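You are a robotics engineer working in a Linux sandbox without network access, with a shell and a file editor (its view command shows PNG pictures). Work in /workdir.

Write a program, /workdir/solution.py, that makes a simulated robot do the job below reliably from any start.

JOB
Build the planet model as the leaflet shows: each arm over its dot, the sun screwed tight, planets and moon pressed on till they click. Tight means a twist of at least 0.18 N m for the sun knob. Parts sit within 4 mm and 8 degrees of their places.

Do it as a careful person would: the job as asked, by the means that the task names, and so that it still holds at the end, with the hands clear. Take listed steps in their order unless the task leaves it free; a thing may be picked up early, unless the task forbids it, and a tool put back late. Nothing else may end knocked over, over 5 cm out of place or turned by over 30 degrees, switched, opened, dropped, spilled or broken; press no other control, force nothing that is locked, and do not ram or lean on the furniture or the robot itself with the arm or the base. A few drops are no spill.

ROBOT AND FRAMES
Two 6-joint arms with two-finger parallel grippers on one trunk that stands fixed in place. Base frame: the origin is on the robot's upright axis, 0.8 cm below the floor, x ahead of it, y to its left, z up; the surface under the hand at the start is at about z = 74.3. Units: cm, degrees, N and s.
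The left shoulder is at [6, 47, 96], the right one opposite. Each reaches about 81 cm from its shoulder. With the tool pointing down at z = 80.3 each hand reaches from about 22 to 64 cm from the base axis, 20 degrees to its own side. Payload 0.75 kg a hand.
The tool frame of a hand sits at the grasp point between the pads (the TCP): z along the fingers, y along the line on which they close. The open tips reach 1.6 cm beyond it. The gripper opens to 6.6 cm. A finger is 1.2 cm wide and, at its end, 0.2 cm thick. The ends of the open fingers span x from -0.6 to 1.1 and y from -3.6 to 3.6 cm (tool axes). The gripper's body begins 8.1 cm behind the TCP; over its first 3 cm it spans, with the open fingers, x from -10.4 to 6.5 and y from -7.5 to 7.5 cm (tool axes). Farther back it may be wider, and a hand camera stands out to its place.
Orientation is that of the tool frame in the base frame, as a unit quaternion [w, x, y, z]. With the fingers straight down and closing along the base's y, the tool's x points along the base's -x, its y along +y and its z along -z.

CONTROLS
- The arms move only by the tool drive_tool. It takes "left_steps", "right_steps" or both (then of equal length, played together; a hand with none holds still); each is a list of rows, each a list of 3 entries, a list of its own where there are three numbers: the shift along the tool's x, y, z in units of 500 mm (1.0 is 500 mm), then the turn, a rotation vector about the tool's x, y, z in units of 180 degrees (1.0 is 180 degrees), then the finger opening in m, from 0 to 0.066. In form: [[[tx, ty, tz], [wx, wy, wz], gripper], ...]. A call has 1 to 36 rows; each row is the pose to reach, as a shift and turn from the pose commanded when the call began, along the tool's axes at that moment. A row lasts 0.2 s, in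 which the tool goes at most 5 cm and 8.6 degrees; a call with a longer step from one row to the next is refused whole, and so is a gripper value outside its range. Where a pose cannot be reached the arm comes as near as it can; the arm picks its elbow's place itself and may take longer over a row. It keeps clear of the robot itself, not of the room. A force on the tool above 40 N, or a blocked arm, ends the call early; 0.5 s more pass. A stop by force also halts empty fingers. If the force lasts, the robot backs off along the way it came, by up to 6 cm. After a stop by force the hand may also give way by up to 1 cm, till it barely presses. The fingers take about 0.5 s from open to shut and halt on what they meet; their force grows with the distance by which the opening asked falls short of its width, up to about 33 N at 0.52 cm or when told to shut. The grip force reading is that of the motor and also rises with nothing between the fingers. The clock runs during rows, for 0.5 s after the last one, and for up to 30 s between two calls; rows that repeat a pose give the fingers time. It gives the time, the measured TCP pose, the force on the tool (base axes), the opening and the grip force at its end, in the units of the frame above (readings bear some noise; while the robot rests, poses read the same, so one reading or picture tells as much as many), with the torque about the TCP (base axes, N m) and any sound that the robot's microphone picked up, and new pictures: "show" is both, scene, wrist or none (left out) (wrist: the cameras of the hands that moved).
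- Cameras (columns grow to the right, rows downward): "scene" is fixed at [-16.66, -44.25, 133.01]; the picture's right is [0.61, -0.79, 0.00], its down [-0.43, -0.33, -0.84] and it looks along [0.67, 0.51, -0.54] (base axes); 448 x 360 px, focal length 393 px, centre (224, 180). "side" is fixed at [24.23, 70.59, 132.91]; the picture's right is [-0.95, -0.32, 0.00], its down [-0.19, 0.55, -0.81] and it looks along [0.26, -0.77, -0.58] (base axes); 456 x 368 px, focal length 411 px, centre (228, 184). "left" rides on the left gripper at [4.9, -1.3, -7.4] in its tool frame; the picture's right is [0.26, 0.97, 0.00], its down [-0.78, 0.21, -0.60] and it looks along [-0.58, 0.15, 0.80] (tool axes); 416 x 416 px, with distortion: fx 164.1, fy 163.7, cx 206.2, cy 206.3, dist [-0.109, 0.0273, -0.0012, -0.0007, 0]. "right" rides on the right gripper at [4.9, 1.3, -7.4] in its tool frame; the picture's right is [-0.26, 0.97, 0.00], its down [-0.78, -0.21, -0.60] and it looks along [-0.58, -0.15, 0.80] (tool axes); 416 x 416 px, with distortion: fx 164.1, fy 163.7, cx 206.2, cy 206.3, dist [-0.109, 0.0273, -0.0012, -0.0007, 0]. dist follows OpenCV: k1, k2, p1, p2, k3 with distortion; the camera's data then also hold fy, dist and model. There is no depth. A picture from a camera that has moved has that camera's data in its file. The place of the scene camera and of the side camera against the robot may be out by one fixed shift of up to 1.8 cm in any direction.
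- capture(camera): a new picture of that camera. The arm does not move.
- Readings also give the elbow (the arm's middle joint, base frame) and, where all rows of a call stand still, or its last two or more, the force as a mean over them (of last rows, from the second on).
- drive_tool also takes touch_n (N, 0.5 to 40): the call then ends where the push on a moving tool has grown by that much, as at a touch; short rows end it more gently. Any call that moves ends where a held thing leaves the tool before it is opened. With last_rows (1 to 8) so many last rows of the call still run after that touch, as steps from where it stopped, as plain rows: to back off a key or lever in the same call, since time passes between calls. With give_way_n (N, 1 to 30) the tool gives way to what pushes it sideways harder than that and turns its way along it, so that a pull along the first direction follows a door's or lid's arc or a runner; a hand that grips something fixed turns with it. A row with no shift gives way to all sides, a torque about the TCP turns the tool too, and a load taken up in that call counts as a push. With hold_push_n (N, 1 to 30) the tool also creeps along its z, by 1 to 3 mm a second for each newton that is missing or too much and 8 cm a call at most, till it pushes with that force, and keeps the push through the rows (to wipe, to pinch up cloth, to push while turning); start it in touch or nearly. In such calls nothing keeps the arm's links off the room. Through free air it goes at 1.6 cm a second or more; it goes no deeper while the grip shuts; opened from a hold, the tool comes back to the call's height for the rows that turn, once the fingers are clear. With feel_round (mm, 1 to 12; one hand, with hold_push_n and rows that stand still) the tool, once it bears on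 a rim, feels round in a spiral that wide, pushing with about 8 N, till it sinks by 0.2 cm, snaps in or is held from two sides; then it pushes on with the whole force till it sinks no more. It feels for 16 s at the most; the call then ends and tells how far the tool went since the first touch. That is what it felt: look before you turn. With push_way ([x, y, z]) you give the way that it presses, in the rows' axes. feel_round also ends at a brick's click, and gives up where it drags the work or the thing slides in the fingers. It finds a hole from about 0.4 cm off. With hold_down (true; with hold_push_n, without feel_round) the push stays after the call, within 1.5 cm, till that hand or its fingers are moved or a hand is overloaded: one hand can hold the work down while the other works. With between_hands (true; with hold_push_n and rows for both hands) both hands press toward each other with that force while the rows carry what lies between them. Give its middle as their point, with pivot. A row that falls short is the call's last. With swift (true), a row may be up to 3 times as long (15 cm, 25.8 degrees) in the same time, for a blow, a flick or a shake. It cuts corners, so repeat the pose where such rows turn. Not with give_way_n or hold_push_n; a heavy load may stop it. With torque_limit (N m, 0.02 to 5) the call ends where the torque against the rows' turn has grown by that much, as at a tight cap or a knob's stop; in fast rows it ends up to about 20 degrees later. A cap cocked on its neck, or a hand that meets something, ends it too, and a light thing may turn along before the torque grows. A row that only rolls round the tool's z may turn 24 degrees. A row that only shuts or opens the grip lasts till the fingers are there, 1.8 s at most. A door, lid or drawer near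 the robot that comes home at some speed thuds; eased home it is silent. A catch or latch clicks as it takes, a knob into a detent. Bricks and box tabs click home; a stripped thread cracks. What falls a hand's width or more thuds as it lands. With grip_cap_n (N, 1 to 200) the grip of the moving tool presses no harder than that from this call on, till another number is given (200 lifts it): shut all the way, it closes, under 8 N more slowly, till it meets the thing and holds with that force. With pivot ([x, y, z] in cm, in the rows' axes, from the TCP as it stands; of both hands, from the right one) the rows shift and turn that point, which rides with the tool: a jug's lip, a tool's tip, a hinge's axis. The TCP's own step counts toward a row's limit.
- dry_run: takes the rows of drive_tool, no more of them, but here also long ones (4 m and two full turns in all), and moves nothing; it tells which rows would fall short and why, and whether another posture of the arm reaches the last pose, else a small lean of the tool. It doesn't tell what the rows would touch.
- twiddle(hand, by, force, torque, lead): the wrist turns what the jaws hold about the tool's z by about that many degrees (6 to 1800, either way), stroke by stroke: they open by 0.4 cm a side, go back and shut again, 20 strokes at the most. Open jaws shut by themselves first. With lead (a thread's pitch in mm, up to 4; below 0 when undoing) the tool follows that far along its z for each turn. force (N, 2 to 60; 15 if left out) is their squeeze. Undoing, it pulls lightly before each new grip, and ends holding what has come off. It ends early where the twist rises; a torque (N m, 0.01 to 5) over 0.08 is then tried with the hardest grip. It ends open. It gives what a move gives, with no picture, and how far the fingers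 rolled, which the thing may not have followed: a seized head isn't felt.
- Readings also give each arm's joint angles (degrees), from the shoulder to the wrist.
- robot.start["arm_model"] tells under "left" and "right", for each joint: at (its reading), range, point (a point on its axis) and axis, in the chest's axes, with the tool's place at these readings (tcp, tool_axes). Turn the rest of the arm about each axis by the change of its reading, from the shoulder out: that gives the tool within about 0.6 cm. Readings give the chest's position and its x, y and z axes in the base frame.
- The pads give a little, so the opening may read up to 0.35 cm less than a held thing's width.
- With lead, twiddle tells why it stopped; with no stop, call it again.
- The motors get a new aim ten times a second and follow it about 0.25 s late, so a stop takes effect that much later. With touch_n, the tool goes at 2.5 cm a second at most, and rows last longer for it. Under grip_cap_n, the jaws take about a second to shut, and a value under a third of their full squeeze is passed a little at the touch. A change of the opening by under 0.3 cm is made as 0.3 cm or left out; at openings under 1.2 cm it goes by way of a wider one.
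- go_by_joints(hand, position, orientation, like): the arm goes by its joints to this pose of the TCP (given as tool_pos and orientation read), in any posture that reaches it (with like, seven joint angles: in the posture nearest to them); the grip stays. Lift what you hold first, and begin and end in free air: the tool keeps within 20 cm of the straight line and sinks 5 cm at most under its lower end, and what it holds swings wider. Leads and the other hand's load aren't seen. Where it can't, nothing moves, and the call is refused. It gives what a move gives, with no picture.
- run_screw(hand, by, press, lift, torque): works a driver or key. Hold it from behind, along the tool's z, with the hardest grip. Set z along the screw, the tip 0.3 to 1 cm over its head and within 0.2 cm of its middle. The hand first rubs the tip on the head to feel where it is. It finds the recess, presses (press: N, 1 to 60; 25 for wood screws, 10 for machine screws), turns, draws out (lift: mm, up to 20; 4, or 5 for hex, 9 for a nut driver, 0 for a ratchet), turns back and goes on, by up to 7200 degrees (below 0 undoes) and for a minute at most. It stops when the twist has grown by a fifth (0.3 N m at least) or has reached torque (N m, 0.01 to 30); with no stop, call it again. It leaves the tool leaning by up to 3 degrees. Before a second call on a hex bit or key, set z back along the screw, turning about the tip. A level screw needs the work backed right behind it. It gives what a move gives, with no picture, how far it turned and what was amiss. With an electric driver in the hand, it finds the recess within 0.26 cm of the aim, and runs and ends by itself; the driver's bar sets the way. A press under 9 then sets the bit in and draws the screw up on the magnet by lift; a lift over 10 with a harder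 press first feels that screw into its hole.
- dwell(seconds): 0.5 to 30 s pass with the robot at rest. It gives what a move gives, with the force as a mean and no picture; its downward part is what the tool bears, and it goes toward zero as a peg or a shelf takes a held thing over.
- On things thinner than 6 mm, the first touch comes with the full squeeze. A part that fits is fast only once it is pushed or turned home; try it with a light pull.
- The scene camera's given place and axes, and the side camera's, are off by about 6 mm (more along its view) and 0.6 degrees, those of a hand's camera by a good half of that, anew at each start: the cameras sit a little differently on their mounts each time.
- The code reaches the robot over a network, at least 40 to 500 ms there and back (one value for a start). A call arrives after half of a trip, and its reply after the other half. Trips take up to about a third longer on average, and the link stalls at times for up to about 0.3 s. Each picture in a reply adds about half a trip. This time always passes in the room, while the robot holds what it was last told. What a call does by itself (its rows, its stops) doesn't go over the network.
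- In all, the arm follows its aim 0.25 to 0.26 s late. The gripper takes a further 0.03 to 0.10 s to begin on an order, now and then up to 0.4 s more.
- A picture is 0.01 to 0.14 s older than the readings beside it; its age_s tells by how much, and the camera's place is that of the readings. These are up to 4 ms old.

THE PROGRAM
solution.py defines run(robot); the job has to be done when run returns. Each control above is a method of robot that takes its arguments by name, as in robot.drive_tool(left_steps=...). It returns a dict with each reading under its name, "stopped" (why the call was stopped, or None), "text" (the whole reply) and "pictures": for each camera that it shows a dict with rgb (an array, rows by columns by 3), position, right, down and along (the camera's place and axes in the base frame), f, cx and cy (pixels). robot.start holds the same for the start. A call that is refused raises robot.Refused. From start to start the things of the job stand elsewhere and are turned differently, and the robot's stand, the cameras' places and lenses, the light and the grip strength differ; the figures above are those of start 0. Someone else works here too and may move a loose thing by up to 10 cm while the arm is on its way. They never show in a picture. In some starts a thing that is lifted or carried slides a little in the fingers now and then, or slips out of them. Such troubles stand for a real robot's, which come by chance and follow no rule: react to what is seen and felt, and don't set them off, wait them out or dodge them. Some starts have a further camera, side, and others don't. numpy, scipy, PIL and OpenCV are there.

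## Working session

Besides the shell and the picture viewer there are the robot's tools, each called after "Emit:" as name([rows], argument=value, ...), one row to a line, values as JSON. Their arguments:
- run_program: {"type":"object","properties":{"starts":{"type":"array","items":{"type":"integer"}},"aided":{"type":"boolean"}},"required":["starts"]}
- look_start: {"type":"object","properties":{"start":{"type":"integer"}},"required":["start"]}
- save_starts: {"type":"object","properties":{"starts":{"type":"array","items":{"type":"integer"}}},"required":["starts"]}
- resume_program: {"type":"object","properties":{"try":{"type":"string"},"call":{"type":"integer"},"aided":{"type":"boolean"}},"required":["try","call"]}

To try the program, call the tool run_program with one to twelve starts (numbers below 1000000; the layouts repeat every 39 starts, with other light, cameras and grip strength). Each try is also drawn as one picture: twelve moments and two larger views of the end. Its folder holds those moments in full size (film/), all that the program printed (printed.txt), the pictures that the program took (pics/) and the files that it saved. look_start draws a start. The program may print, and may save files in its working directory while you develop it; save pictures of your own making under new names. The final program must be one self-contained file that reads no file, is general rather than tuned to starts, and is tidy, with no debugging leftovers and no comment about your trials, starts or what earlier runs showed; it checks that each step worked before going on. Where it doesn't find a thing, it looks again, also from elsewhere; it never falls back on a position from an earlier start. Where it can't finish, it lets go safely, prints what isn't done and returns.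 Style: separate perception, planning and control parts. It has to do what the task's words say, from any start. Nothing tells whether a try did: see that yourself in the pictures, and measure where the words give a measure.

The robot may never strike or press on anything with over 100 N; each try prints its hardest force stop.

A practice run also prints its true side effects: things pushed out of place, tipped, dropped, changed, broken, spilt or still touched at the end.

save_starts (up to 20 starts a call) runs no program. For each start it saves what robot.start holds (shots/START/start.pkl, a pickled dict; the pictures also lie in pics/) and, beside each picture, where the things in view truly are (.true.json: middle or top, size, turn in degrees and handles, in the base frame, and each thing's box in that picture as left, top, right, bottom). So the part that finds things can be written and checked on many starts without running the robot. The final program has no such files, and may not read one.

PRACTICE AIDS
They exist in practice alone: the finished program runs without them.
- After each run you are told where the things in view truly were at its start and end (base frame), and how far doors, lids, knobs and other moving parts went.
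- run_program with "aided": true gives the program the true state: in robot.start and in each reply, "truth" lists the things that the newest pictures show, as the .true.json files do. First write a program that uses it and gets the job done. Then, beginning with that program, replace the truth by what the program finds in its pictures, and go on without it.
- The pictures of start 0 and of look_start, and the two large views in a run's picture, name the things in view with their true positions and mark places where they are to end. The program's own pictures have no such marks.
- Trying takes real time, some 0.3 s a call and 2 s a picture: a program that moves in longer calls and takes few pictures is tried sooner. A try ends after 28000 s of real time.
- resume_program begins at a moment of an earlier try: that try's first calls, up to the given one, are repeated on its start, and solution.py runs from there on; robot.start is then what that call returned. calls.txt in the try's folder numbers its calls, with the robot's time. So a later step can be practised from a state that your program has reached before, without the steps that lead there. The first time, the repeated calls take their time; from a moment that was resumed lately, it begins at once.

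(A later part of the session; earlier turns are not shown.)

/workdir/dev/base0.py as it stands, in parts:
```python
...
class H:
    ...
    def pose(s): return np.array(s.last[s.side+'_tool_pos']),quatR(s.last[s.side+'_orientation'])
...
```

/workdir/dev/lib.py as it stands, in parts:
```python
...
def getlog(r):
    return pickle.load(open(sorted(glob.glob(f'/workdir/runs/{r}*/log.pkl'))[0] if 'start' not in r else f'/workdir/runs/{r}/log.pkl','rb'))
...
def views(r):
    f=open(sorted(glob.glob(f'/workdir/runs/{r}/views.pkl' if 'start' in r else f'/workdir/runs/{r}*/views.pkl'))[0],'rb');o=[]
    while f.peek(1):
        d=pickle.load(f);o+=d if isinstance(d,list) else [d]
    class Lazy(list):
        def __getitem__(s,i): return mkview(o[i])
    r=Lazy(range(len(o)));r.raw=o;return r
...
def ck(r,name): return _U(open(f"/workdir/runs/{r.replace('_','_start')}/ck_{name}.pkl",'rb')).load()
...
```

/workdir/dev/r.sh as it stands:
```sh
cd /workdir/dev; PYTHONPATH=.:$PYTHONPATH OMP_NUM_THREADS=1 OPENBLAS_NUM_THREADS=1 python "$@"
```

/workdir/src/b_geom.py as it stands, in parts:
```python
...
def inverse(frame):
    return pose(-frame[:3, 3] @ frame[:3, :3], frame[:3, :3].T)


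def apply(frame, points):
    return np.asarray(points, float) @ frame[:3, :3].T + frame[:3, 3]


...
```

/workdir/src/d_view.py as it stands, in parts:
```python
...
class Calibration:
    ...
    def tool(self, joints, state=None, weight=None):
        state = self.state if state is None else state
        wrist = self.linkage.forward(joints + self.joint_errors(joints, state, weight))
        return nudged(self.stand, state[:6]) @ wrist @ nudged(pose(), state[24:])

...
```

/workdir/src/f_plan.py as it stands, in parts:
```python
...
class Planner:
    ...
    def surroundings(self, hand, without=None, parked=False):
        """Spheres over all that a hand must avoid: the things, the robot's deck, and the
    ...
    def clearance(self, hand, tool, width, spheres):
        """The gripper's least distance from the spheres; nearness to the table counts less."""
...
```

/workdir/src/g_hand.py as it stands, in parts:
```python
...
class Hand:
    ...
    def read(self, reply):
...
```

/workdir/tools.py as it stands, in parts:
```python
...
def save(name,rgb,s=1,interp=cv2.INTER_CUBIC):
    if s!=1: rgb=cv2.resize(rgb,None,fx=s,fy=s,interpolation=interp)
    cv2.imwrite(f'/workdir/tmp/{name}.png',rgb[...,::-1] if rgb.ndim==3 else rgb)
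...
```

View /workdir/runs/053_start93/film.png

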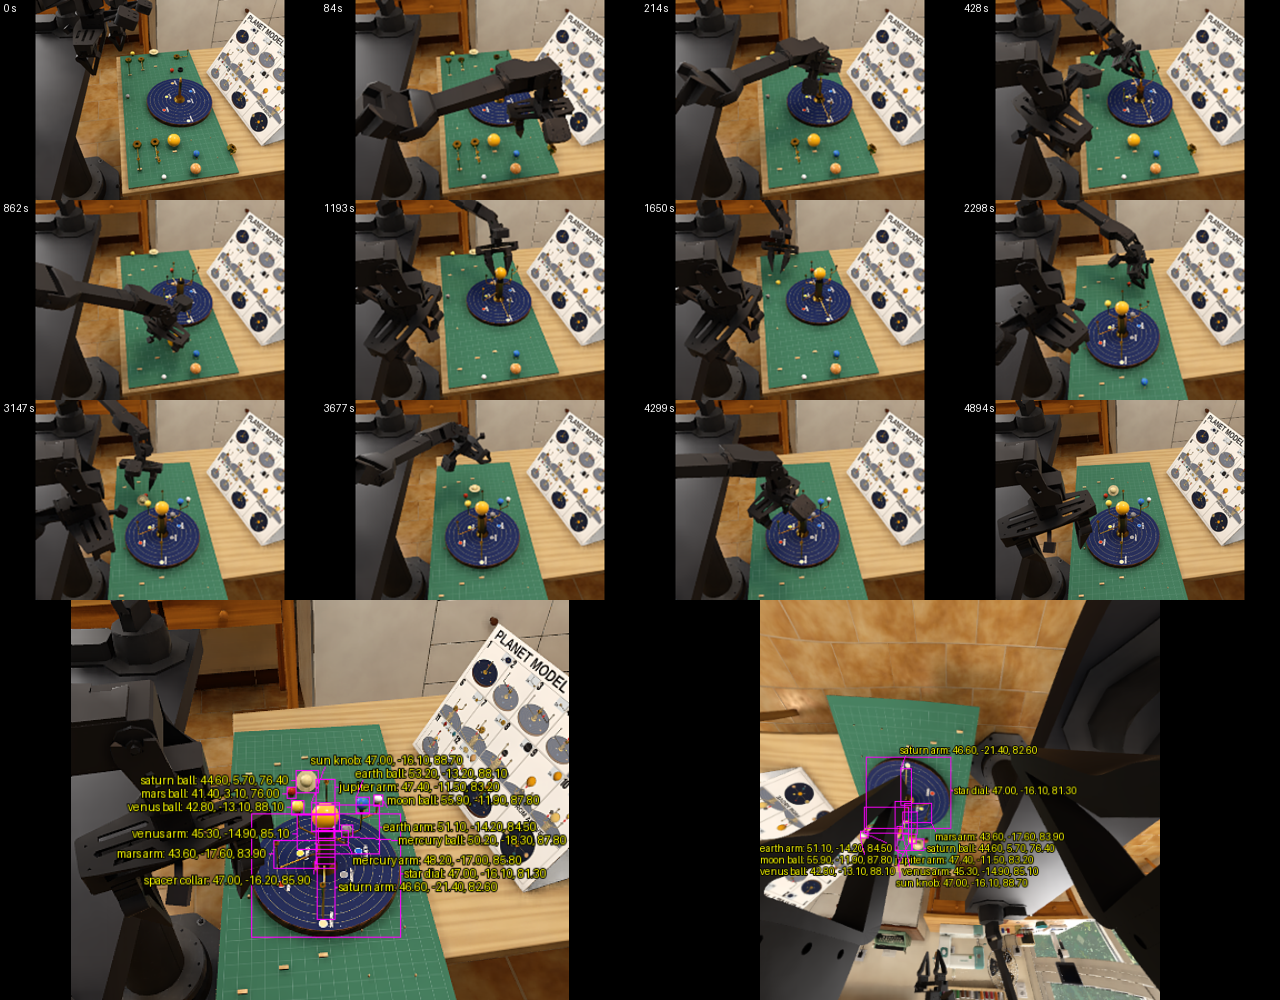

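```bash
cd /workdir && f=runs/053_start93/printed.txt; sed -n '/checkpoint mercuryarm call/,/checkpoint mercuryarm3/p' $f | cut -c1-170 | head -32; echo ....; sed -n '/checkpoint mercuryball call/,/checkpoint marsball call/p' $f | cut -c1-170
```

```text
checkpoint mercuryarm call 274
  inspect mercury arm False [69, 70, 71, 72] 4 ([69.5, -23.4, 76.2], -156.0, 7, [74.2, 78.2])
  found mercury arm [ 16.87 -25.52   0.  ] [ 15.68 -25.45  -0.11] tilt 7 ([69.5, -23.4, 76.2], -156.0, 7, [74.2, 78.2]) [73, 74, 75, 76]
  inspect mercury arm (array([-0.02, -0.01, -0.05,  0.32, -0.01, -0.19]), np.float64(-0.04577590134860253), np.float64(6.749143013898231)) [77, 78, 79, 80] 4 ([69.5, -23.
mercury arm right lean -45 yb -90 cost 7.2 0 False 529.2
  fit 81 True [-0.04 -0.01 -0.   -0.1   0.22 -0.3 ]
  fit 82 True [ 0.    0.   -0.01 -0.01  0.05 -0.01]
  fit 83 True [ 0.01  0.   -0.01  0.05 -0.07  0.01]
  at [-0.02  0.04  0.07  0.1   0.33 -0.04] [-8.1 -3.9  0.7]
  closed 2.91 [-0.01  0.1   0.16 -0.06  0.31  0.15]
Setback: the mercury arm is not in the fingers
checkpoint mercuryarm0 call 317
  !! None stopped in row 1 (right hand): the held thing left the tool; the commanded pose is now the measured one
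Setback: stopped in row 1 (right hand): the held thing left the tool; the commanded pose is now the measured one
checkpoint mercuryarm1 call 318
  found mercury arm [ 16.78 -25.53  -0.01] [ 16.75 -25.41   6.16] tilt 6 ([69.4, -23.6, 76.2], -150.0, 7, [74.2, 78.3]) [85, 86, 87, 88]
  inspect mercury arm (array([-0.1 ,  0.  , -0.02,  0.02,  0.75, -0.14]), np.float64(-0.03175550919298134), np.float64(6.959798385219851)) [89, 90, 91, 92] 4 ([69.4, -23.
mercury arm right lean -45 yb -90 cost 6.5 0 False 606.7
  fit 93 True [-0.05 -0.02 -0.   -0.33  0.33 -0.23]
  fit 94 True [ 0.   -0.   -0.01  0.03  0.12 -0.12]
  fit 95 True [ 0.01  0.01 -0.01  0.04 -0.09  0.05]
  at [ 0.   -0.05 -0.02  0.01  0.11 -0.2 ] [-4.2 -3.3 -0.5]
  closed 2.91 [ 0.1  -0.04  0.06  0.2  -0.17 -0.4 ]
  hold 96 True [ 0.01  0.01 -0.02  0.19 -0.56  0.61] 2.91 ([69.4, -23.7, 82.0], -150.0, 7, [79.9, 84.0])
  hold 97 True [ 0.03  0.01 -0.01 -0.1   0.05 -0.56] 2.91 ([37.7, 8.2, 81.5], -97.0, 1, [79.7, 83.2])
  hold 98 True [-0.01 -0.   -0.01 -0.19 -0.12  0.17] 2.91 ([37.7, 8.1, 77.2], -97.0, 0, [75.5, 78.9])
  let up 0 [-0.01  0.02  0.01]
  opened [ 0.13 -0.    0.02]
  put ([37.7, 8.2, 76.7], -96.0, 0, [75.0, 78.4])
mercury arm left lean 40 yb -90 cost 4.3 0 True 551.0
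Setback: the mercury arm is not where it was
checkpoint mercuryarm3 call 374
....
checkpoint mercuryball call 946
  inspect mercury ball (array([ 0.01, -0.  ,  0.03, -0.  , -0.  , -0.04]), np.float64(1.131291901546154), np.float64(0.0)) [224, 225, 226, 227] 4 ([34.3, 3.3, 75.9], -105
  axis [-0.06  0.06  1.  ] tilt 5 ev -2.5/-3.8
mercury ball right lean 45 yb -90 cost 13.7 4 True 1447.3
  fit 228 True [-0.03 -0.03  0.    0.    0.    0.  ]
  fit 229 True [ 0.01  0.01  0.    0.   -0.   -0.  ]
  fit 230 True [ 0.01  0.01  0.    0.   -0.   -0.  ]
  at [ 0.03 -0.02 -0.03 -0.13 -0.07  0.01] [ 3.4  4.5 -5.9]
  closed 1.4 [ 0.21  0.04  0.15  0.29 -0.38 -0.12]
  hold 231 True [ 0.02  0.15  0.04  0.   -0.    0.  ] 1.4 ([34.4, 3.3, 82.1], -105.0, 0, [81.1, 83.0])
  pin [-0.06 -0.18 -0.   -0.    0.   -3.17] merit 0.49 [232, 233]
  hold 234 True [-0.05  0.01  0.01 -0.   -0.   -0.  ] 1.4 ([57.6, -0.8, 89.3], -100.0, 0, [88.3, 90.2])
  peck 1 [ 0.   -0.01  0.72] [-0.02 -0.02  0.31] [-0.   -0.02  0.28] [0.08 0.03 0.29]
  hold 235 True [-0.02  0.02  0.01 -0.   -0.   -0.  ] 1.4 ([57.9, -0.7, 88.8], -100.0, 1, [87.8, 89.7])
  peck 2 [0.02 0.09 1.01] [-0.04  0.08  0.37] [-0.01  0.1   0.36] [-0.01  0.1   0.36]
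  hold 236 True [-0.02 -0.02 -0.   -0.   -0.   -0.  ] 1.4 ([57.8, -0.7, 89.3], -100.0, 1, [88.4, 90.3])
  peck 3 [ 0.08 -0.02  0.92] [ 0.07 -0.02  0.36] [-0.01 -0.06  0.37] [-0.01 -0.06  0.37]
  hold 237 True [-0.02  0.01  0.   -0.   -0.   -0.  ] 1.4 ([57.8, -0.9, 89.5], -100.0, 1, [88.5, 90.4])
  peck 4 [ 0.12 -0.03  0.94] [ 0.15 -0.06  0.39] [ 0.1  -0.06  0.39] [ 0.1  -0.06  0.39]
  hold 238 True [-0.    0.01  0.   -0.   -0.   -0.  ] 1.4 ([57.9, -0.9, 89.3], -100.0, 1, [88.4, 90.3])
  peck 5 [-0.09  0.08  0.81] [-0.18  0.15  0.49] [-0.15  0.18  0.47] [-0.15  0.18  0.47]
  hold 239 True [-0.02 -0.02 -0.   -0.   -0.   -0.  ] 1.4 ([57.7, -0.7, 89.1], -100.0, 1, [88.2, 90.1])
  peck 6 [-0.06 -0.03  0.91] [-0.11 -0.04  0.35] [-0.18 -0.06  0.38] [-0.18 -0.06  0.38]
Setback: the mercury ball does not go over its pin
checkpoint mercuryball0 call 1037
mercury ball right lean 45 yb -90 cost 1.1 4 False 1953.8
  hold 240 True [ 0.07  0.02  0.01 -0.   -0.   -0.  ] 1.4 ([44.1, -1.2, 82.6], -110.0, 1, [81.7, 83.6])
  hold 241 True [ 0.01 -0.01 -0.   -0.   -0.   -0.  ] 1.4 ([44.1, -1.1, 78.3], -109.0, 1, [77.3, 79.2])
  let up 0 [ 0.04 -0.01 -0.  ]
  opened [-0.05  0.02 -0.01]
  put ([44.0, -1.2, 77.5], -110.0, 0, [76.6, 78.5])
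  inspect mercury ball (array([-0.  , -0.09,  0.04, -0.  , -0.  , -0.02]), np.float64(2.7592695113977044), np.float64(0.2512246926819913)) [243, 244, 245, 246] 4 ([44.0, 
  axis [-0.31  0.    0.95] tilt 18 ev -2.6/-6.8
mercury ball right lean 51 yb -90 cost 6.2 4 True 2011.3
  fit 247 True [ 0.01 -0.01  0.   -0.   -0.    0.  ]
  fit 248 True [-0. -0.  0. -0. -0.  0.]
  fit 249 True [ 0.    0.01  0.   -0.   -0.    0.  ]
  at [ 0.03 -0.02 -0.05  0.09  0.04 -0.15] [ 5.6 10.9 -6.8]
  closed 1.4 [ 0.06  0.    0.01  0.35 -0.09 -0.26]
  hold 250 True [ 0.02  0.01  0.01  0.   -0.    0.  ] 1.4 ([44.0, -1.1, 83.8], -110.0, 1, [82.9, 84.8])
  pin [-0.05 -0.09 -0.    0.   -0.   -2.11] merit 0.54 [251]
  hold 252 True [-0.02  0.02  0.01  0.    0.    0.  ] 1.4 ([57.8, -0.9, 88.9], -34.0, 0, [88.0, 89.9])
  peck 1 [0.07 0.05 0.88] [ 0.09 -0.    0.09] [0.11 0.01 0.05] [ 0.06 -0.01  0.02]
  let up 0 [ 0.  0. -0.]
  opened [ 0.01 -0.15 -0.28]
  fit 253 True [ 0.05  0.09  0.   -0.    0.    0.  ]
  push 3 [-0.09  0.01  0.23 -0.66  0.28  0.33] [-8.9 -6.   3.6] 0.0
  !! snap None
  push 13 [-0.42  0.28 -0.11 -0.78  0.75  0.7 ] [ 8.4  5.7 13.5] 0.0
checkpoint marsball call 1104
```

```bash
cd /workdir && f=runs/053_start93/printed.txt; sed -n '/checkpoint marsball call/,/checkpoint marsball5/p' $f | cut -c1-170; cat > /tmp/a.py <<'E'
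from lib import *
L=getlog('053_start93')
for i in range(1098,1135):
    n,k,r=L[i]
    if isinstance(r,str): print(i,n,r);continue
    if n=='capture': continue
    s='right' if 'right_steps' in k or k.get('hand')=='right' else 'left'
    print(i,n[:5],s,len(k.get(s+'_steps',[])),r[s+'_tool_pos'],r[s+'_joint angles'],r[s+'_wrist_force'],r[s+'_width'],(r['stopped'] or '')[:20])
E
sh dev/r.sh /tmp/a.py
```

```text
checkpoint marsball call 1104
  !! None stopped in row 2 (right hand): the force on the tool passed its limit at 40 N (the readings are from after the stop); the commanded pose is now the measured one
Setback: stopped in row 2 (right hand): the force on the tool passed its limit at 40 N (the readings are from after the stop); the commanded pose is now the measured one
checkpoint marsball0 call 1105
  !! None stopped in row 4 (right hand): the force on the tool passed its limit at 40 N (the readings are from after the stop); the commanded pose is now the measured one
Setback: stopped in row 4 (right hand): the force on the tool passed its limit at 40 N (the readings are from after the stop); the commanded pose is now the measured one
checkpoint marsball1 call 1122
  !! thud, thud None
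  !! None stopped in row 4 (right hand): the force on the tool passed its limit at 40 N (the readings are from after the stop); the commanded pose is now the measured one
Setback: stopped in row 4 (right hand): the force on the tool passed its limit at 40 N (the readings are from after the stop); the commanded pose is now the measured one
checkpoint marsball2 call 1139
  !! None stopped in row 3 (right hand): the force on the tool passed its limit at 40 N (the readings are from after the stop); the commanded pose is now the measured one
Setback: stopped in row 3 (right hand): the force on the tool passed its limit at 40 N (the readings are from after the stop); the commanded pose is now the measured one
checkpoint marsball3 call 1156
  !! None stopped in row 3 (right hand): the force on the tool passed its limit at 40 N (the readings are from after the stop); the commanded pose is now the measured one
Setback: stopped in row 3 (right hand): the force on the tool passed its limit at 40 N (the readings are from after the stop); the commanded pose is now the measured one
checkpoint marsball4 call 1173
  inspect mars ball False [254, 255, 256, 257] 4 ([51.3, 9.6, 76.0], 169.0, 0, [75.0, 77.1])
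  found mars ball [1.53 9.76 1.22] [ 3.51 17.71  1.22] tilt 0 ([51.3, 9.6, 76.0], 169.0, 0, [75.0, 77.1]) [266, 267, 268, 269]
  inspect mars ball (array([ 0.01,  0.01,  0.05,  0.  , -0.  ,  0.03]), np.float64(1.272038703175241), np.float64(0.0)) [270, 271, 272, 273] 4 ([51.3, 9.6, 76.0], 169.0, 
  axis [-0.05  0.05  1.  ] tilt 4 ev 2.6/0.5
mars ball left lean 30 yb -90 cost 0.8 0 False 2287.2
  fit 274 True [-0.   -0.02  0.    0.    0.    0.  ]
  fit 275 True [-0.01 -0.    0.    0.    0.    0.  ]
  fit 276 True [-0.  0. -0.  0. -0.  0.]
  at [-0.02  0.   -0.15  0.21 -0.08 -0.38] [-4.   2.4 -1.7]
  closed 1.61 [ 0.    0.05 -0.15  0.28 -0.07 -0.32]
  hold 277 True [ 0.   -0.03  0.   -0.   -0.    0.  ] 1.61 ([51.3, 9.6, 82.0], 169.0, 0, [80.9, 83.0])
  hold 278 True [-0.01 -0.01 -0.    0.   -0.    0.  ] 1.61 ([41.2, 2.9, 80.8], 154.0, 0, [79.8, 81.9])
  hold 279 True [-0.    0.01 -0.    0.   -0.    0.  ] 1.61 ([41.1, 2.9, 76.6], 154.0, 0, [75.6, 77.7])
  let up 0 [ 0.05 -0.04  0.01]
  opened [ 0.01  0.04 -0.02]
  put ([41.2, 2.8, 76.0], 154.0, 0, [75.0, 77.1])
  inspect mars ball (array([ 0.01,  0.02,  0.05,  0.  , -0.  , -0.01]), np.float64(1.2716594870912308), np.float64(0.24977378255886704)) [281, 282, 283, 284] 4 ([41.2, 2.
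  axis [-0.05  0.05  1.  ] tilt 4 ev 2.5/1.2
mars ball right lean 30 yb -90 cost 1.8 0 True 2187.9
Setback: the mars ball is not where it was
checkpoint marsball6 call 1272
  found mars ball [-8.76  3.28  1.22] [-8.76  3.29  1.22] tilt 0 ([41.2, 2.8, 76.0], 154.0, 0, [75.0, 77.1]) [286, 287, 288, 289]
  inspect mars ball (array([ 0.  ,  0.  ,  0.06, -0.  , -0.  ,  0.06]), np.float64(1.2775240820673908), np.float64(0.0)) [290, 291, 292, 293] 4 ([41.2, 2.8, 76.0], 154.0,
  axis [-0.03 -0.01  1.  ] tilt 2 ev 1.8/1.3
mars ball right lean 30 yb -90 cost 1.9 0 True 2389.9
Setback: the mars ball is not where it was
checkpoint marsball7 call 1300
  found mars ball [-8.76  3.29  1.22] [-8.76  3.29  1.22] tilt 0 ([41.2, 2.8, 76.0], 154.0, 0, [75.0, 77.1]) [295, 296, 297, 298]
  inspect mars ball (array([ 0.01, -0.  ,  0.06, -0.  , -0.  ,  0.06]), np.float64(1.2767778111545938), np.float64(0.0)) [299, 300, 301, 302] 4 ([41.2, 2.8, 76.0], 154.0,
  axis [-0.07  0.    1.  ] tilt 4 ev 1.0/-0.1
mars ball right lean 30 yb -90 cost 1.9 0 True 2455.1
Setback: the mars ball is not where it was
checkpoint marsball8 call 1328
  found mars ball [-8.76  3.29  1.22] [-8.76  3.29  1.22] tilt 0 ([41.2, 2.8, 76.0], 154.0, 0, [75.0, 77.1]) [304, 305, 306, 307]
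  inspect mars ball (array([ 0.01, -0.01,  0.04, -0.  , -0.  ,  0.02]), np.float64(1.2646775853239032), np.float64(0.0)) [308, 309, 310, 311] 4 ([41.2, 2.8, 76.0], 154.0,
  axis [-0.06 -0.02  1.  ] tilt 4 ev 1.1/-0.9
mars ball right lean 30 yb -90 cost 1.9 0 True 2520.4
Setback: the mars ball is not where it was
checkpoint marsball9 call 1357
  found mars ball [-8.77  3.28  1.22] [-8.76  3.29  1.22] tilt 0 ([41.2, 2.8, 76.0], 154.0, 0, [75.0, 77.1]) [313, 314, 315, 316]
  inspect mars ball (array([ 0.  , -0.01,  0.05,  0.  , -0.  , -0.07]), np.float64(1.2685698017285896), np.float64(0.0)) [317, 318, 319, 320] 4 ([41.2, 2.8, 76.0], 154.0,
  axis [-0.05  0.02  1.  ] tilt 3 ev 1.3/0.3
mars ball right lean 30 yb -90 cost 1.9 0 True 2590.2
Setback: the mars ball is not where it was
checkpoint marsball10 call 1384
checkpoint moonball call 1391
  inspect moon ball False [322, 323, 324, 325] 4 ([41.1, -40.9, 75.8], -27.0, 0, [75.0, 76.6])
  found moon ball [-14.13 -40.36   0.93] [ -8.17 -32.45   0.93] tilt 0 ([41.1, -40.9, 75.8], -27.0, 0, [75.0, 76.6]) [326, 327, 328, 329]
  inspect moon ball (array([ 0.01, -0.02,  0.08, -0.  ,  0.  , -0.01]), np.float64(1.0059058161117564), np.float64(0.0)) [330, 331, 332, 333] 4 ([41.1, -40.9, 75.8], -27.
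  axis [ 0.13 -0.08  0.99] tilt 9 ev -5.5/-5.9
moon ball right lean 30 yb -90 cost 3.2 0 True 2730.6
  fit 334 True [-0.02  0.    0.    0.    0.    0.  ]
  fit 335 True [ 0. -0.  0.  0.  0.  0.]
  fit 336 True [-0.  0.  0.  0.  0.  0.]
  at [-0.    0.02  0.02 -0.02 -0.16  0.11] [ 1.3 -1.   3.8]
  closed 1.2 [ 0.02  0.05 -0.06 -0.01 -0.24  0.02]
  hold 337 True [-0.03 -0.    0.   -0.    0.    0.  ] 1.2 ([41.2, -41.0, 81.9], -27.0, 0, [81.0, 82.7])
  pin [-0.05  0.21  0.   -0.    0.    1.23] merit 0.61 [338, 339]
  hold 340 True [-0.02  0.02  0.   -0.    0.   -0.  ] 1.2 ([55.5, -12.1, 89.0], -72.0, 0, [88.1, 89.8])
  peck 1 [0.03 0.01 0.79] [0.04 0.02 0.26] [-0.02 -0.    0.16] [ 0.08 -0.    0.09]
  let up 0 [-0.05  0.04  0.05]
  opened [ 0.01  0.02 -0.01]
  fit 341 True [-0.04  0.01  0.    0.    0.    0.  ]
  push 3 [-0.11  0.03  0.26 -0.12  0.28 -0.24] [ 1.2 -0.7  3.4] 0.0
  push 13 [-0.13  0.01  0.13  0.03  0.46 -0.23] [-1.7  0.  14.5] 0.0
  push 3 [ 0.05 -0.01  0.29 -0.14  0.07  0.03] [1.8 1.6 5.1] 0.0
  push 17 [ 0.01 -0.1   0.08 -0.25  0.37  0.06] [ 1.7  0.9 18.1] 0.0
  push 4 [-0.19 -0.11  0.13 -0.43  0.59  0.23] [-7.9 -6.5  3.6] 0.0
  !! snap None
  push 21 [-1.42 -0.03 -2.58 -2.32  3.81  1.2 ] [ 6.5  5.5 13.9] 0.0
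checkpoint earthball call 1470
  inspect earth ball False [342, 343, 344, 345] 4 ([52.4, -34.4, 76.2], 60.0, 0, [75.0, 77.4])
  found earth ball [ -2.65 -34.15   1.4 ] [  3.3  -26.27   1.4 ] tilt 0 ([52.4, -34.4, 76.2], 60.0, 0, [75.0, 77.4]) [346, 347, 348, 349]
  inspect earth ball (array([-0.03, -0.08,  0.07,  0.  , -0.  ,  0.12]), np.float64(1.4692231596055745), np.float64(0.0)) [350, 351, 352, 353] 4 ([52.4, -34.4, 76.2], 60.
  axis [-0.26 -0.21  0.94] tilt 19 ev -3.6/-9.0
earth ball right lean 22 yb -90 cost 2.0 0 True 2866.5
  fit 354 True [-0.05  0.04  0.    0.    0.    0.  ]
  fit 355 True [ 0.  0.  0. -0. -0. -0.]
  fit 356 True [ 0.01 -0.    0.   -0.   -0.   -0.  ]
  at [ 0.11 -0.04 -0.02 -0.01 -0.25 -0.14] [ 1.4  0.3 -0.5]
  closed 1.87 [ 0.09 -0.02 -0.02 -0.01 -0.23 -0.11]
  hold 357 True [-0.01 -0.    0.   -0.    0.   -0.  ] 1.87 ([52.4, -34.4, 82.2], 60.0, 0, [81.0, 83.4])
  pin [-0.16  0.27  0.   -0.   -0.    1.77] merit 0.51 [358, 359]
  hold 360 True [-0.01  0.03  0.    0.   -0.   -0.  ] 1.87 ([53.0, -13.3, 89.2], 44.0, 0, [88.0, 90.4])
  peck 1 [ 0.07 -0.    0.96] [0.01 0.08 0.19] [0.02 0.09 0.18] [0.18 0.11 0.12]
  let up 0 [ 0.02  0.03 -0.01]
  opened [-0.03  0.02  0.02]
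  fit 361 True [-0.03  0.03  0.   -0.   -0.   -0.  ]
  push 3 [-0.06 -0.03  0.36 -0.18  0.43  0.01] [0.8 1.2 4. ] 0.0
  push 13 [-0.12 -0.11  0.18 -0.39  0.59  0.04] [ 2.6  0.7 15.2] 0.0
  push 3 [-0.07 -0.04  0.21 -0.54  0.58  0.1 ] [-6.8 -4.9  3.2] 0.0
  push 17 [-0.11 -0.06  0.17 -0.57  0.65  0.11] [ 5.2  3.2 21.4] 0.0
  push 4 [ 0.07  0.06  0.32  0.18  0.13 -0.28] [-6.  -3.6  5.1] 0.0
  !! snap None
  push 21 [ 0.11  0.05  0.16  0.24  0.03 -0.36] [ 8.4  5.8 24.7] 0.0
checkpoint saturnball call 1550
  inspect saturn ball False [362, 363, 364, 365] 3 ([44.6, 24.2, 76.4], 16.0, 0, [75.0, 77.9])
  found saturn ball [-4.65 24.82  1.6 ] [-2.68 32.62  1.6 ] tilt 0 ([44.6, 24.2, 76.4], 16.0, 0, [75.0, 77.9]) [367, 368, 369]
  inspect saturn ball (array([-0.03, -0.21,  0.15,  0.03, -0.29,  0.26]), np.float64(1.7497729404741913), np.float64(0.29035426301747)) [370, 371, 372, 373] 4 ([44.6, 24.
  axis [-0.05  0.02  1.  ] tilt 3 ev 49.8/47.4
saturn ball left lean 30 yb -90 cost 0.6 0 False 2999.4
  fit 374 True [-0.01 -0.01  0.   -0.    0.    0.  ]
  fit 375 True [-0.   -0.    0.01 -0.    0.    0.  ]
  fit 376 True [ 0.   -0.    0.01 -0.   -0.    0.  ]
  at [ 0.04 -0.02 -0.04  0.03 -0.11 -0.03] [-8.7  1.8  3. ]
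  closed 4.21 [ 0.05 -0.03 -0.05  0.05 -0.18 -0.01]
  hold 377 True [-0.02 -0.04  0.02 -0.01  0.01  0.  ] 4.21 ([44.7, 24.3, 82.3], 16.0, 1, [80.8, 83.8])
  hold 378 True [0.01 0.01 0.02 0.   0.02 0.  ] 4.21 ([40.5, 1.7, 81.5], 16.0, 0, [80.0, 83.0])
  hold 379 True [ 0.    0.    0.02  0.    0.01 -0.  ] 4.21 ([40.3, 1.5, 77.0], 16.0, 1, [75.5, 78.5])
  let up 0 [ 0.05  0.   -0.02]
  opened [ 0.05 -0.03  0.01]
  put ([40.3, 0.3, 76.4], 7.0, 43, [73.4, 79.4])
  inspect saturn ball False [381, 382, 383, 384] 4 ([40.3, 0.3, 76.4], 7.0, 43, [73.4, 79.4])
  found saturn ball [-9.74  0.69  1.55] [-9.62  1.83  1.6 ] tilt 40 ([40.3, 0.3, 76.4], 7.0, 43, [73.4, 79.4]) [385, 386, 387, 388]
  inspect saturn ball (array([-0.  ,  0.01, -0.  , -0.29, -3.5 ,  2.87]), np.float64(1.5458711472451077), np.float64(40.471161138924316)) [389, 390, 391, 392] 4 ([40.3, 0
  axis [-0.18 -0.62  0.76] tilt 40 ev 51.7/-12.7!
  found mars ball [-8.52  3.53  1.22] [-9.62  1.83  1.6 ] tilt 0 ([41.4, 3.0, 76.0], 155.0, 0, [75.0, 77.1]) [385, 386, 387, 388]
  inspect mars ball (array([ 0.01,  0.  ,  0.06, -0.  , -0.  , -0.04]), np.float64(1.2810839170834252), np.float64(0.0)) [393, 394, 395, 396] 4 ([41.4, 3.0, 76.0], 155.0,
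  axis [0.06 0.07 1.  ] tilt 5 ev 2.2/0.6
saturn ball left lean -52 yb -16 cost 4.0 0 False 3128.9
  fit 397 True [-0.01  0.    0.   -0.    0.    3.29]
  fit 398 True [-0.   -0.    0.   -0.    0.    0.53]
  fit 399 True [-0.    0.    0.01 -0.    0.   -0.1 ]
  at [-0.01  0.05 -0.11  0.08 -0.12  0.15] [-1.1  2.2 -2.7]
  closed 4.24 [ 0.04  0.01 -0.09 -0.05 -0.25  0.19]
  hold 400 True [-0.01 -0.05  0.02 -0.06 -0.02 -0.64] 4.24 ([40.4, 0.3, 82.5], 7.0, 42, [79.5, 85.6])
  hold 401 True [ 0.   -0.01  0.06  0.29  0.07  0.02] 4.24 ([45.1, 6.9, 81.2], 3.0, 2, [79.6, 82.8])
  hold 402 True [ 0.    0.01  0.02  0.32 -0.08  0.05] 4.24 ([45.1, 6.8, 77.1], 3.0, 2, [75.5, 78.7])
  let up 0 [-0.   -0.01 -0.  ]
  opened [-0.    0.03 -0.05]
  put ([45.2, 6.7, 76.4], 3.0, 0, [75.0, 77.9])
  inspect saturn ball (array([-0.  ,  0.05,  0.16,  0.54,  0.72, -0.5 ]), np.float64(1.7628465353594525), np.float64(0.3596840737833129)) [404, 405, 406, 407] 4 ([45.2, 6
  axis [0.02 0.05 1.  ] tilt 3 ev 61.3/59.5
saturn ball right lean 40 yb -90 cost 1.8 0 True 2937.6
Setback: the saturn ball is not where it was
checkpoint saturnball2 call 1680
  found saturn ball [-4.65  7.03  1.6 ] [-4.66  7.04  1.6 ] tilt 0 ([45.2, 6.7, 76.4], 3.0, 0, [75.0, 77.9]) [409, 410, 411, 412]
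  inspect saturn ball (array([-0.01,  0.02,  0.17, -0.51, -0.57, -0.18]), np.float64(1.7692625354770113), np.float64(0.7641687386371278)) [413, 414, 415, 416] 4 ([45.2, 6
  axis [-0.06  0.06  1.  ] tilt 5 ev 58.6/54.8
saturn ball right lean 40 yb -90 cost 1.8 0 True 3232.4
Setback: the saturn ball is not where it was
checkpoint saturnball3 call 1708
  found saturn ball [-4.65  7.02  1.6 ] [-4.66  7.05  1.6 ] tilt 0 ([45.2, 6.7, 76.4], 3.0, 0, [75.0, 77.9]) [418, 419, 420, 421]
  inspect saturn ball (array([-0.01,  0.01,  0.16,  0.2 ,  0.2 ,  0.7 ]), np.float64(1.7631866967326169), np.float64(0.27911686072467556)) [422, 423, 424, 425] 4 ([45.2, 
  axis [-0.05 -0.03  1.  ] tilt 3 ev 62.9/61.6
saturn ball right lean 40 yb -90 cost 1.8 0 True 3299.1
Setback: the saturn ball is not where it was
checkpoint saturnball4 call 1737
  found saturn ball [-4.65  7.03  1.6 ] [-4.65  7.03  1.6 ] tilt 0 ([45.2, 6.7, 76.4], 3.0, 0, [75.0, 77.9]) [427, 428, 429, 430]
  inspect saturn ball (array([-0.  ,  0.02,  0.16,  0.04, -0.6 , -0.51]), np.float64(1.764619368251604), np.float64(0.605871224625532)) [431, 432, 433, 434] 4 ([45.2, 6.7
  axis [-0.06  0.06  1.  ] tilt 5 ev 56.5/53.5
saturn ball right lean 40 yb -90 cost 1.8 0 True 3361.2
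Setback: the saturn ball is not where it was
checkpoint saturnball5 call 1765
  found saturn ball [-4.65  7.02  1.6 ] [-4.65  7.05  1.6 ] tilt 0 ([45.2, 6.7, 76.4], 3.0, 0, [75.0, 77.9]) [436, 437, 438, 439]
  inspect saturn ball (array([-0.01,  0.  ,  0.18,  0.48,  0.07,  0.47]), np.float64(1.779403144363833), np.float64(0.48799391122827956)) [440, 441, 442, 443] 4 ([45.2, 6
  axis [-0.05 -0.03  1.  ] tilt 3 ev 61.2/60.7
saturn ball right lean 40 yb -90 cost 1.8 0 True 3427.2
Setback: the saturn ball is not where it was
checkpoint saturnball6 call 1795
  found saturn ball [-4.65  7.03  1.6 ] [-4.66  7.03  1.6 ] tilt 0 ([45.2, 6.7, 76.4], 3.0, 0, [75.0, 77.9]) [445, 446, 447, 448]
  inspect saturn ball (array([-0.01,  0.03,  0.16, -0.02, -0.57, -0.44]), np.float64(1.760095046794662), np.float64(0.570699363270262)) [449, 450, 451, 452] 4 ([45.2, 6.7
  axis [-0.06  0.09  0.99] tilt 6 ev 57.4/53.6
saturn ball right lean 40 yb -90 cost 1.8 0 True 3489.1
Setback: the saturn ball is not where it was
checkpoint saturnball7 call 1823
  found saturn ball [-4.63  7.    1.6 ] [-4.65  7.05  1.6 ] tilt 0 ([45.2, 6.7, 76.4], 3.0, 0, [75.0, 77.9]) [454, 455, 456, 457]
  inspect saturn ball (array([-0.02,  0.02,  0.18,  0.53,  0.03,  0.82]), np.float64(1.778173090490692), np.float64(0.5290001201715315)) [458, 459, 460, 461] 4 ([45.2, 6.
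  axis [0.02 0.05 1.  ] tilt 3 ev 61.0/59.4
saturn ball right lean 40 yb -90 cost 1.8 0 True 3555.4
Setback: the saturn ball is not where it was
checkpoint saturnball8 call 1849
  found saturn ball [-4.65  7.03  1.6 ] [-4.65  7.02  1.6 ] tilt 0 ([45.2, 6.7, 76.4], 3.0, 0, [75.0, 77.9]) [463, 464, 465, 466]
  inspect saturn ball (array([-0.01,  0.02,  0.16,  0.32, -0.77, -0.12]), np.float64(1.7613902742420475), np.float64(0.8307704158359988)) [467, 468, 469, 470] 4 ([45.2, 6
  axis [-0.03  0.07  1.  ] tilt 4 ev 58.2/53.7
saturn ball right lean 40 yb -90 cost 1.8 0 True 3616.3
Setback: the saturn ball is not where it was
checkpoint saturnball9 call 1878
  found saturn ball [-4.64  7.01  1.6 ] [-4.66  7.05  1.6 ] tilt 0 ([45.2, 6.7, 76.4], 3.0, 0, [75.0, 77.9]) [472, 473, 474, 475]
  inspect saturn ball (array([-0.02,  0.02,  0.17,  0.39,  0.13,  0.58]), np.float64(1.772446249654732), np.float64(0.4126760564458353)) [476, 477, 478, 479] 4 ([45.2, 6.
  axis [0.05 0.04 1.  ] tilt 4 ev 62.7/60.6
saturn ball right lean 40 yb -90 cost 1.8 0 True 3681.9
Setback: the saturn ball is not where it was
checkpoint saturnball10 call 1906
  found saturn ball [-4.66  7.03  1.6 ] [-4.66  7.02  1.6 ] tilt 0 ([45.2, 6.7, 76.4], 3.0, 0, [75.0, 77.9]) [481, 482, 483, 484]
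  inspect saturn ball (array([ 0.  ,  0.03,  0.16, -0.27, -0.66, -0.37]), np.float64(1.755587677869605), np.float64(0.7158049984379278)) [485, 486, 487, 488] 4 ([45.2, 6.
  axis [-0.06  0.06  1.  ] tilt 5 ev 59.0/56.0
saturn ball right lean 40 yb -90 cost 1.8 0 True 3742.4
Setback: the saturn ball is not where it was
checkpoint saturnball11 call 1934
checkpoint jupiterball call 1941
  inspect jupiter ball False [490, 491, 492, 493] 4 ([37.4, -97.4, 2.4], -140.0, 144, [-0.3, 5.2])
  found jupiter ball [  7.08 -21.76   2.99] [  1.62 -31.73   1.9 ] tilt 0 ([37.4, -97.4, 2.4], -140.0, 144, [-0.3, 5.2]) [514, 515, 516, 517]
  inspect jupiter ball False [518, 519, 520, 521] 4 ([37.4, -97.4, 2.4], -140.0, 144, [-0.3, 5.2])
  found saturn ball [-8.55  7.11  1.6 ] [  1.62 -31.73   1.9 ] tilt 0 ([45.2, 6.7, 76.4], 3.0, 0, [75.0, 77.9]) [522, 523, 524, 525]
  inspect saturn ball False [526, 527, 528, 529] 4 ([44.3, 5.8, 76.4], -1.0, 43, [73.2, 79.6])
  found jupiter ball [-5.55  6.29  1.1 ] [  1.62 -31.73   1.9 ] tilt 0 ([37.4, -97.4, 2.4], -140.0, 144, [-0.3, 5.2]) [530, 531, 532, 533]
  inspect jupiter ball False [534, 535, 536, 537] 4 ([37.4, -97.4, 2.4], -140.0, 144, [-0.3, 5.2])
  found saturn ball [-6.09  6.74  2.2 ] [  1.62 -31.73   1.9 ] tilt 41 ([44.3, 5.8, 76.4], -1.0, 43, [73.2, 79.6]) [538, 539, 540, 541]
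  inspect saturn ball False [542, 543, 544, 545] 4 ([44.3, 5.8, 76.4], -1.0, 43, [73.2, 79.6])
Setback: the jupiter ball is nowhere to be seen
checkpoint jupiterball0 call 2059
  found saturn ball [-5.64  6.1   1.54] [-5.55  6.29  1.1 ] tilt 40 ([44.3, 5.8, 76.4], -1.0, 43, [73.2, 79.6]) [546, 547, 548, 549]
  inspect saturn ball (array([-0.  ,  0.02,  0.06, -7.4 , -9.86, 13.54]), np.float64(1.602411250497946), np.float64(40.538724325017874)) [550, 551, 552, 553] 4 ([44.3, 5.
  axis [-0.38 -0.5   0.78] tilt 39 ev 58.6/-5.2!
Setback: the jupiter ball is nowhere to be seen
checkpoint jupiterball1 call 2156
  found jupiter ball [-8.6   4.91  3.52] [-5.55  6.29  1.1 ] tilt 0 ([37.4, -97.4, 2.4], -140.0, 144, [-0.3, 5.2]) [594, 595, 596, 597]
  inspect jupiter ball False [598, 599, 600, 601] 4 ([37.4, -97.4, 2.4], -140.0, 144, [-0.3, 5.2])
  found jupiter ball [-9.19  6.57  1.9 ] [-5.55  6.29  1.1 ] tilt 0 ([37.4, -97.4, 2.4], -140.0, 144, [-0.3, 5.2]) [594, 595, 596, 597]
  inspect jupiter ball False [602, 603, 604, 605] 4 ([37.4, -97.4, 2.4], -140.0, 144, [-0.3, 5.2])
  found jupiter ball [-9.34  7.52  1.1 ] [-5.55  6.29  1.1 ] tilt 0 ([37.4, -97.4, 2.4], -140.0, 144, [-0.3, 5.2]) [594, 595, 596, 597]
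  inspect jupiter ball False [606, 607, 608, 609] 4 ([37.4, -97.4, 2.4], -140.0, 144, [-0.3, 5.2])
Setback: the jupiter ball is nowhere to be seen
checkpoint jupiterball2 call 2264
  found jupiter ball [-10.12   5.73   2.51] [-9.34  7.52  1.1 ] tilt 0 ([37.4, -97.4, 2.4], -140.0, 144, [-0.3, 5.2]) [646, 647, 648, 649]
  inspect jupiter ball False [650, 651, 652, 653] 4 ([37.4, -97.4, 2.4], -140.0, 144, [-0.3, 5.2])
Setback: the jupiter ball is nowhere to be seen
checkpoint jupiterball3 call 2356
Not done: mars ball, saturn ball, jupiter ball
real 6580 cpu 661 views 674
                                                                                                                                                                          
1098 drive right 2 [57.14, -1.41, 92.36] [35.1, 48.8, 0.0, 50.9, 33.8, 44.9, 128.4] [-5.9, -4.0, -2.3] 0.0 
1099 drive right 3 [57.24, -1.36, 90.1] [35.1, 50.3, 0.0, 52.5, 36.0, 42.1, 125.6] [0.5, 0.6, 3.5] 0.0 
1100 drive right 1 [57.23, -1.33, 89.79] [35.1, 50.7, 0.0, 52.1, 35.8, 42.4, 125.8] [-14.1, -9.0, 1.2] 0.0 
1101 drive right 4 [57.23, -1.36, 89.79] [35.1, 50.7, 0.0, 52.0, 35.5, 42.5, 125.9] [-8.9, -6.0, 3.6] 0.0 
1102 drive right 4 [56.88, -1.12, 89.45] [35.4, 50.9, 0.0, 52.2, 35.6, 42.7, 125.9] [8.4, 5.7, 13.5] 0.0 
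1103 drive right 2 [56.91, -1.14, 89.35] [35.4, 51.0, 0.0, 52.1, 35.3, 42.7, 126.0] [20.4, 12.2, -7.2] 0.0 
1104 drive right 4 [56.5, -1.68, 89.51] [35.4, 51.1, 0.0, 50.0, 31.6, 47.2, 130.3] [1.2, 0.9, -17.1] 0.0 
1105 drive right 14 [56.53, -3.39, 89.47] [34.3, 49.5, 0.0, 52.2, 30.4, 48.7, 130.5] [-16.2, -14.4, 0.1] 0.0 stopped in row 2 (ri
1106 go_by left 0 [33.86, 41.99, 105.94] [10.2, -14.1, 0.0, 105.2, 0.0, 89.3, 100.3] [-6.0, 2.4, -4.2] 6.6 
1107 drive right 2 [56.17, -2.76, 90.15] [35.0, 49.8, 0.0, 50.1, 28.9, 50.6, 132.3] [-3.2, -3.0, -15.3] 0.0 
1108 drive right 1 [56.15, -2.88, 90.11] [35.0, 49.8, 0.0, 50.1, 28.6, 50.9, 132.8] [15.2, 10.0, -16.1] 0.0 
1109 drive right 1 [56.15, -3.03, 90.05] [34.9, 49.8, 0.0, 50.1, 28.4, 51.3, 133.1] [19.3, 12.4, -13.5] 0.0 
1110 drive right 1 [56.14, -3.1, 90.03] [34.8, 49.8, 0.0, 50.0, 28.4, 51.4, 133.0] [9.5, 5.8, -14.6] 0.0 
1111 drive right 1 [56.14, -3.1, 90.03] [34.8, 49.8, 0.0, 50.0, 28.4, 51.4, 133.0] [11.2, 7.9, -14.1] 0.0 
1112 drive right 1 [56.14, -3.1, 90.03] [34.8, 49.8, 0.0, 50.0, 28.4, 51.4, 133.0] [12.3, 6.9, -13.9] 0.0 
1113 drive right 1 [56.14, -3.1, 90.03] [34.8, 49.8, 0.0, 50.0, 28.4, 51.4, 133.0] [10.9, 8.0, -14.1] 0.0 
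1114 drive right 1 [56.14, -3.1, 90.03] [34.8, 49.8, 0.0, 50.0, 28.4, 51.4, 133.0] [11.0, 6.9, -14.4] 0.0 
1115 drive right 1 [56.14, -3.1, 90.03] [34.8, 49.8, 0.0, 50.0, 28.4, 51.4, 133.0] [10.8, 7.9, -14.1] 0.0 
1116 drive right 1 [56.14, -3.1, 90.03] [34.8, 49.8, 0.0, 50.0, 28.4, 51.4, 133.0] [12.3, 8.1, -14.1] 0.0 
1117 drive right 1 [56.14, -3.1, 90.03] [34.8, 49.8, 0.0, 50.0, 28.4, 51.4, 133.0] [12.3, 8.9, -13.3] 0.0 
1118 drive right 1 [56.14, -3.1, 90.03] [34.8, 49.8, 0.0, 50.0, 28.4, 51.4, 133.0] [11.5, 8.5, -14.9] 0.0 
1119 drive right 1 [56.14, -3.1, 90.03] [34.8, 49.8, 0.0, 50.0, 28.4, 51.4, 133.0] [11.8, 8.0, -14.6] 0.0 
1120 drive right 1 [56.14, -3.1, 90.03] [34.8, 49.8, 0.0, 50.0, 28.4, 51.4, 133.0] [11.7, 8.1, -13.6] 0.0 
1121 go_by right 0 [56.32, -3.5, 89.55] [34.6, 50.1, 0.0, 50.1, 27.6, 51.6, 132.8] [0.3, -0.7, -5.7] 0.0 
1122 drive right 13 [55.14, -9.22, 89.69] [31.3, 43.6, 0.0, 59.3, 23.9, 56.4, 132.6] [-14.1, -11.5, 0.9] 0.0 stopped in row 4 (ri
1123 go_by left 0 [33.96, 41.87, 105.95] [10.2, -14.1, 0.0, 105.3, 0.2, 88.9, 100.3] [1.4, -1.4, 0.3] 6.6 
1124 drive right 2 [54.82, -8.65, 90.38] [32.0, 43.8, 0.0, 57.2, 22.9, 58.6, 134.0] [-1.1, 0.0, -17.3] 0.0 
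1125 drive right 1 [54.73, -8.57, 90.92] [32.0, 43.9, 0.0, 56.1, 22.9, 60.0, 134.0] [2.7, 2.8, -17.6] 0.0 
1126 drive right 1 [54.77, -8.85, 90.79] [32.0, 43.8, 0.0, 56.1, 22.2, 60.4, 134.8] [18.8, 10.5, -15.1] 0.0 
1127 drive right 1 [54.78, -8.81, 90.81] [32.0, 43.8, 0.0, 56.1, 22.3, 60.3, 134.8] [21.4, 12.4, -12.4] 0.0 
1128 drive right 1 [54.78, -8.81, 90.81] [32.0, 43.8, 0.0, 56.1, 22.3, 60.3, 134.8] [18.0, 12.5, -13.4] 0.0 
1129 drive right 1 [54.78, -8.81, 90.81] [32.0, 43.8, 0.0, 56.1, 22.3, 60.3, 134.8] [17.4, 11.8, -13.8] 0.0 
1130 drive right 1 [54.78, -8.81, 90.81] [32.0, 43.8, 0.0, 56.1, 22.3, 60.3, 134.8] [19.0, 11.9, -14.5] 0.0 
1131 drive right 1 [54.78, -8.81, 90.81] [32.0, 43.8, 0.0, 56.1, 22.3, 60.3, 134.8] [18.4, 11.6, -13.2] 0.0 
1132 drive right 1 [54.78, -8.81, 90.81] [32.0, 43.8, 0.0, 56.1, 22.3, 60.3, 134.8] [19.0, 10.5, -13.5] 0.0 
1133 drive right 1 [54.78, -8.81, 90.81] [32.0, 43.8, 0.0, 56.1, 22.3, 60.3, 134.8] [18.1, 11.3, -13.9] 0.0 
1134 drive right 1 [54.78, -8.81, 90.81] [32.0, 43.8, 0.0, 56.1, 22.3, 60.3, 134.8] [18.8, 10.8, -14.1] 0.0 
```

```bash
cd /workdir && ls runs/053_start93 | head -80 | tr '\n' ' '; cat > /tmp/a.py <<'E'
from lib import *
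L=getlog('053_start93');S=ck('053_93','marsball');h=S.hands[1];sc=S.scene
sun=sc.parts[7];mer=sc.parts[9]
for i in range(1092,1108):
    n,k,r=L[i]
    if n=='capture' or 'right_tool_pos' not in r: continue
    h.read(r);T=inverse(h.tool)
    sp=S.planner.surroundings(h,mer,True)
    print(i,h.tool[:3,3],'w',h.width,'sun',apply(T,sun.pose[:3,3]),'mer',apply(T,mer.pose[:3,3]),'up',T[:3,2],'clr %.2f'%S.planner.clearance(h,h.tool,h.width,sp))
print(h.tool,h.tool[:3,:3].T@[0,-1,0])
V=views('053_start93')
save('a',np.hstack([cv2.resize(V[i].rgb.astype(np.uint8),None,fx=1.5,fy=1.5) for i in (252,253)]))
E
sh dev/r.sh /tmp/a.py
```

```text
calls.txt ck_eartharm.pkl ck_earthball.pkl ck_jupiterarm.pkl ck_jupiterball.pkl ck_jupiterball0.pkl ck_jupiterball1.pkl ck_jupiterball2.pkl ck_jupiterball3.pkl ck_marsarm.pkl ck_marsball.pkl ck_marsball0.pkl ck_marsball1.pkl ck_marsball10.pkl ck_marsball2.pkl ck_marsball3.pkl ck_marsball4.pkl ck_marsball6.pkl ck_marsball7.pkl ck_marsball8.pkl ck_marsball9.pkl ck_mercuryarm.pkl ck_mercuryarm0.pkl ck_mercuryarm1.pkl ck_mercuryarm3.pkl ck_mercuryball.pkl ck_mercuryball0.pkl ck_moonball.pkl ck_saturnarm.pkl ck_saturnball.pkl ck_saturnball10.pkl ck_saturnball11.pkl ck_saturnball2.pkl ck_saturnball3.pkl ck_saturnball4.pkl ck_saturnball5.pkl ck_saturnball6.pkl ck_saturnball7.pkl ck_saturnball8.pkl ck_saturnball9.pkl ck_spacercollar.pkl ck_sunknob.pkl ck_venusarm.pkl ck_venusball.pkl film film.png log.pkl pics printed.txt solution.py views.pkl 1092 [ 5.86 -3.28 13.59] w 1.4 sun [ 1.42 -3.82  1.22] mer [ 0.39 -0.05  1.36] up [ 0.78 -0.   -0.63] clr 0.17
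1093 [ 5.86 -3.43 13.32] w 2.11 sun [ 1.74 -3.86  1.13] mer [ 0.7 -0.1  1.3] up [ 0.77  0.   -0.63] clr -0.09
1094 [ 5.87 -3.52 17.3 ] w 2.11 sun [-1.27 -3.91  3.7 ] mer [-2.32 -0.15  3.88] up [ 0.77  0.01 -0.63] clr 1.32
1095 [ 5.46 -2.98 17.75] w 2.11 sun [-2.3  -3.66  3.12] mer [-2.69  0.12  4.04] up [ 0.74  0.   -0.67] clr 1.31
1097 [ 5.43 -3.04 17.68] w 2.11 sun [-2.2  -3.67  3.13] mer [-2.59  0.11  4.05] up [ 0.74  0.   -0.67] clr 1.27
1098 [ 5.38 -3.   17.81] w 0.0 sun [-2.29 -3.6   3.22] mer [-2.69  0.17  4.13] up [ 0.74  0.   -0.67] clr 2.00
1099 [ 5.51 -2.98 15.53] w 0.0 sun [-0.66 -3.71  1.61] mer [-1.06  0.07  2.53] up [ 0.74  0.   -0.67] clr 0.87
1100 [ 5.5  -2.95 15.22] w 0.0 sun [-0.44 -3.68  1.4 ] mer [-0.83  0.1   2.31] up [ 0.74 -0.   -0.68] clr 0.74
1101 [ 5.5  -2.98 15.22] w 0.0 sun [-0.41 -3.69  1.41] mer [-0.81  0.09  2.33] up [ 0.73  0.   -0.68] clr 0.76
  !! snap None
1102 [ 5.17 -2.7  14.87] w 0.0 sun [-0.21 -3.26  1.15] mer [-0.6   0.53  2.04] up [ 0.73 -0.   -0.68] clr 0.26
1103 [ 5.2  -2.72 14.78] w 0.0 sun [-0.12 -3.29  1.08] mer [-0.52  0.49  1.98] up [ 0.73 -0.   -0.68] clr 0.26
1104 [ 4.73 -3.15 14.94] w 0.0 sun [ 0.22 -3.06  1.68] mer [-0.07  0.74  2.52] up [ 0.69 -0.02 -0.72] clr 0.33
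  !! None stopped in row 2 (right hand): the force on the tool passed its limit at 40 N (the readings are from after the stop); the commanded pose is now the measured one
1105 [ 4.59 -4.84 14.88] w 0.0 sun [ 1.43 -3.77  2.66] mer [1.2  0.03 3.52] up [ 0.66 -0.03 -0.75] clr 1.44
1106 [ 4.65 -4.78 14.88] w 0.0 sun [ 1.37 -3.8   2.6 ] mer [1.13 0.   3.46] up [ 0.66 -0.03 -0.75] clr 1.43
1107 [ 4.28 -4.15 15.57] w 0.0 sun [ 0.71 -3.13  2.88] mer [0.45 0.68 3.71] up [ 0.65 -0.03 -0.76] clr 0.94
[[ 0.38  0.88  0.29  4.28]
 [ 0.65 -0.48  0.58 -4.15]
 [ 0.65 -0.03 -0.76 15.57]
 [ 0.    0.    0.    1.  ]] [-0.65  0.48 -0.58]
```

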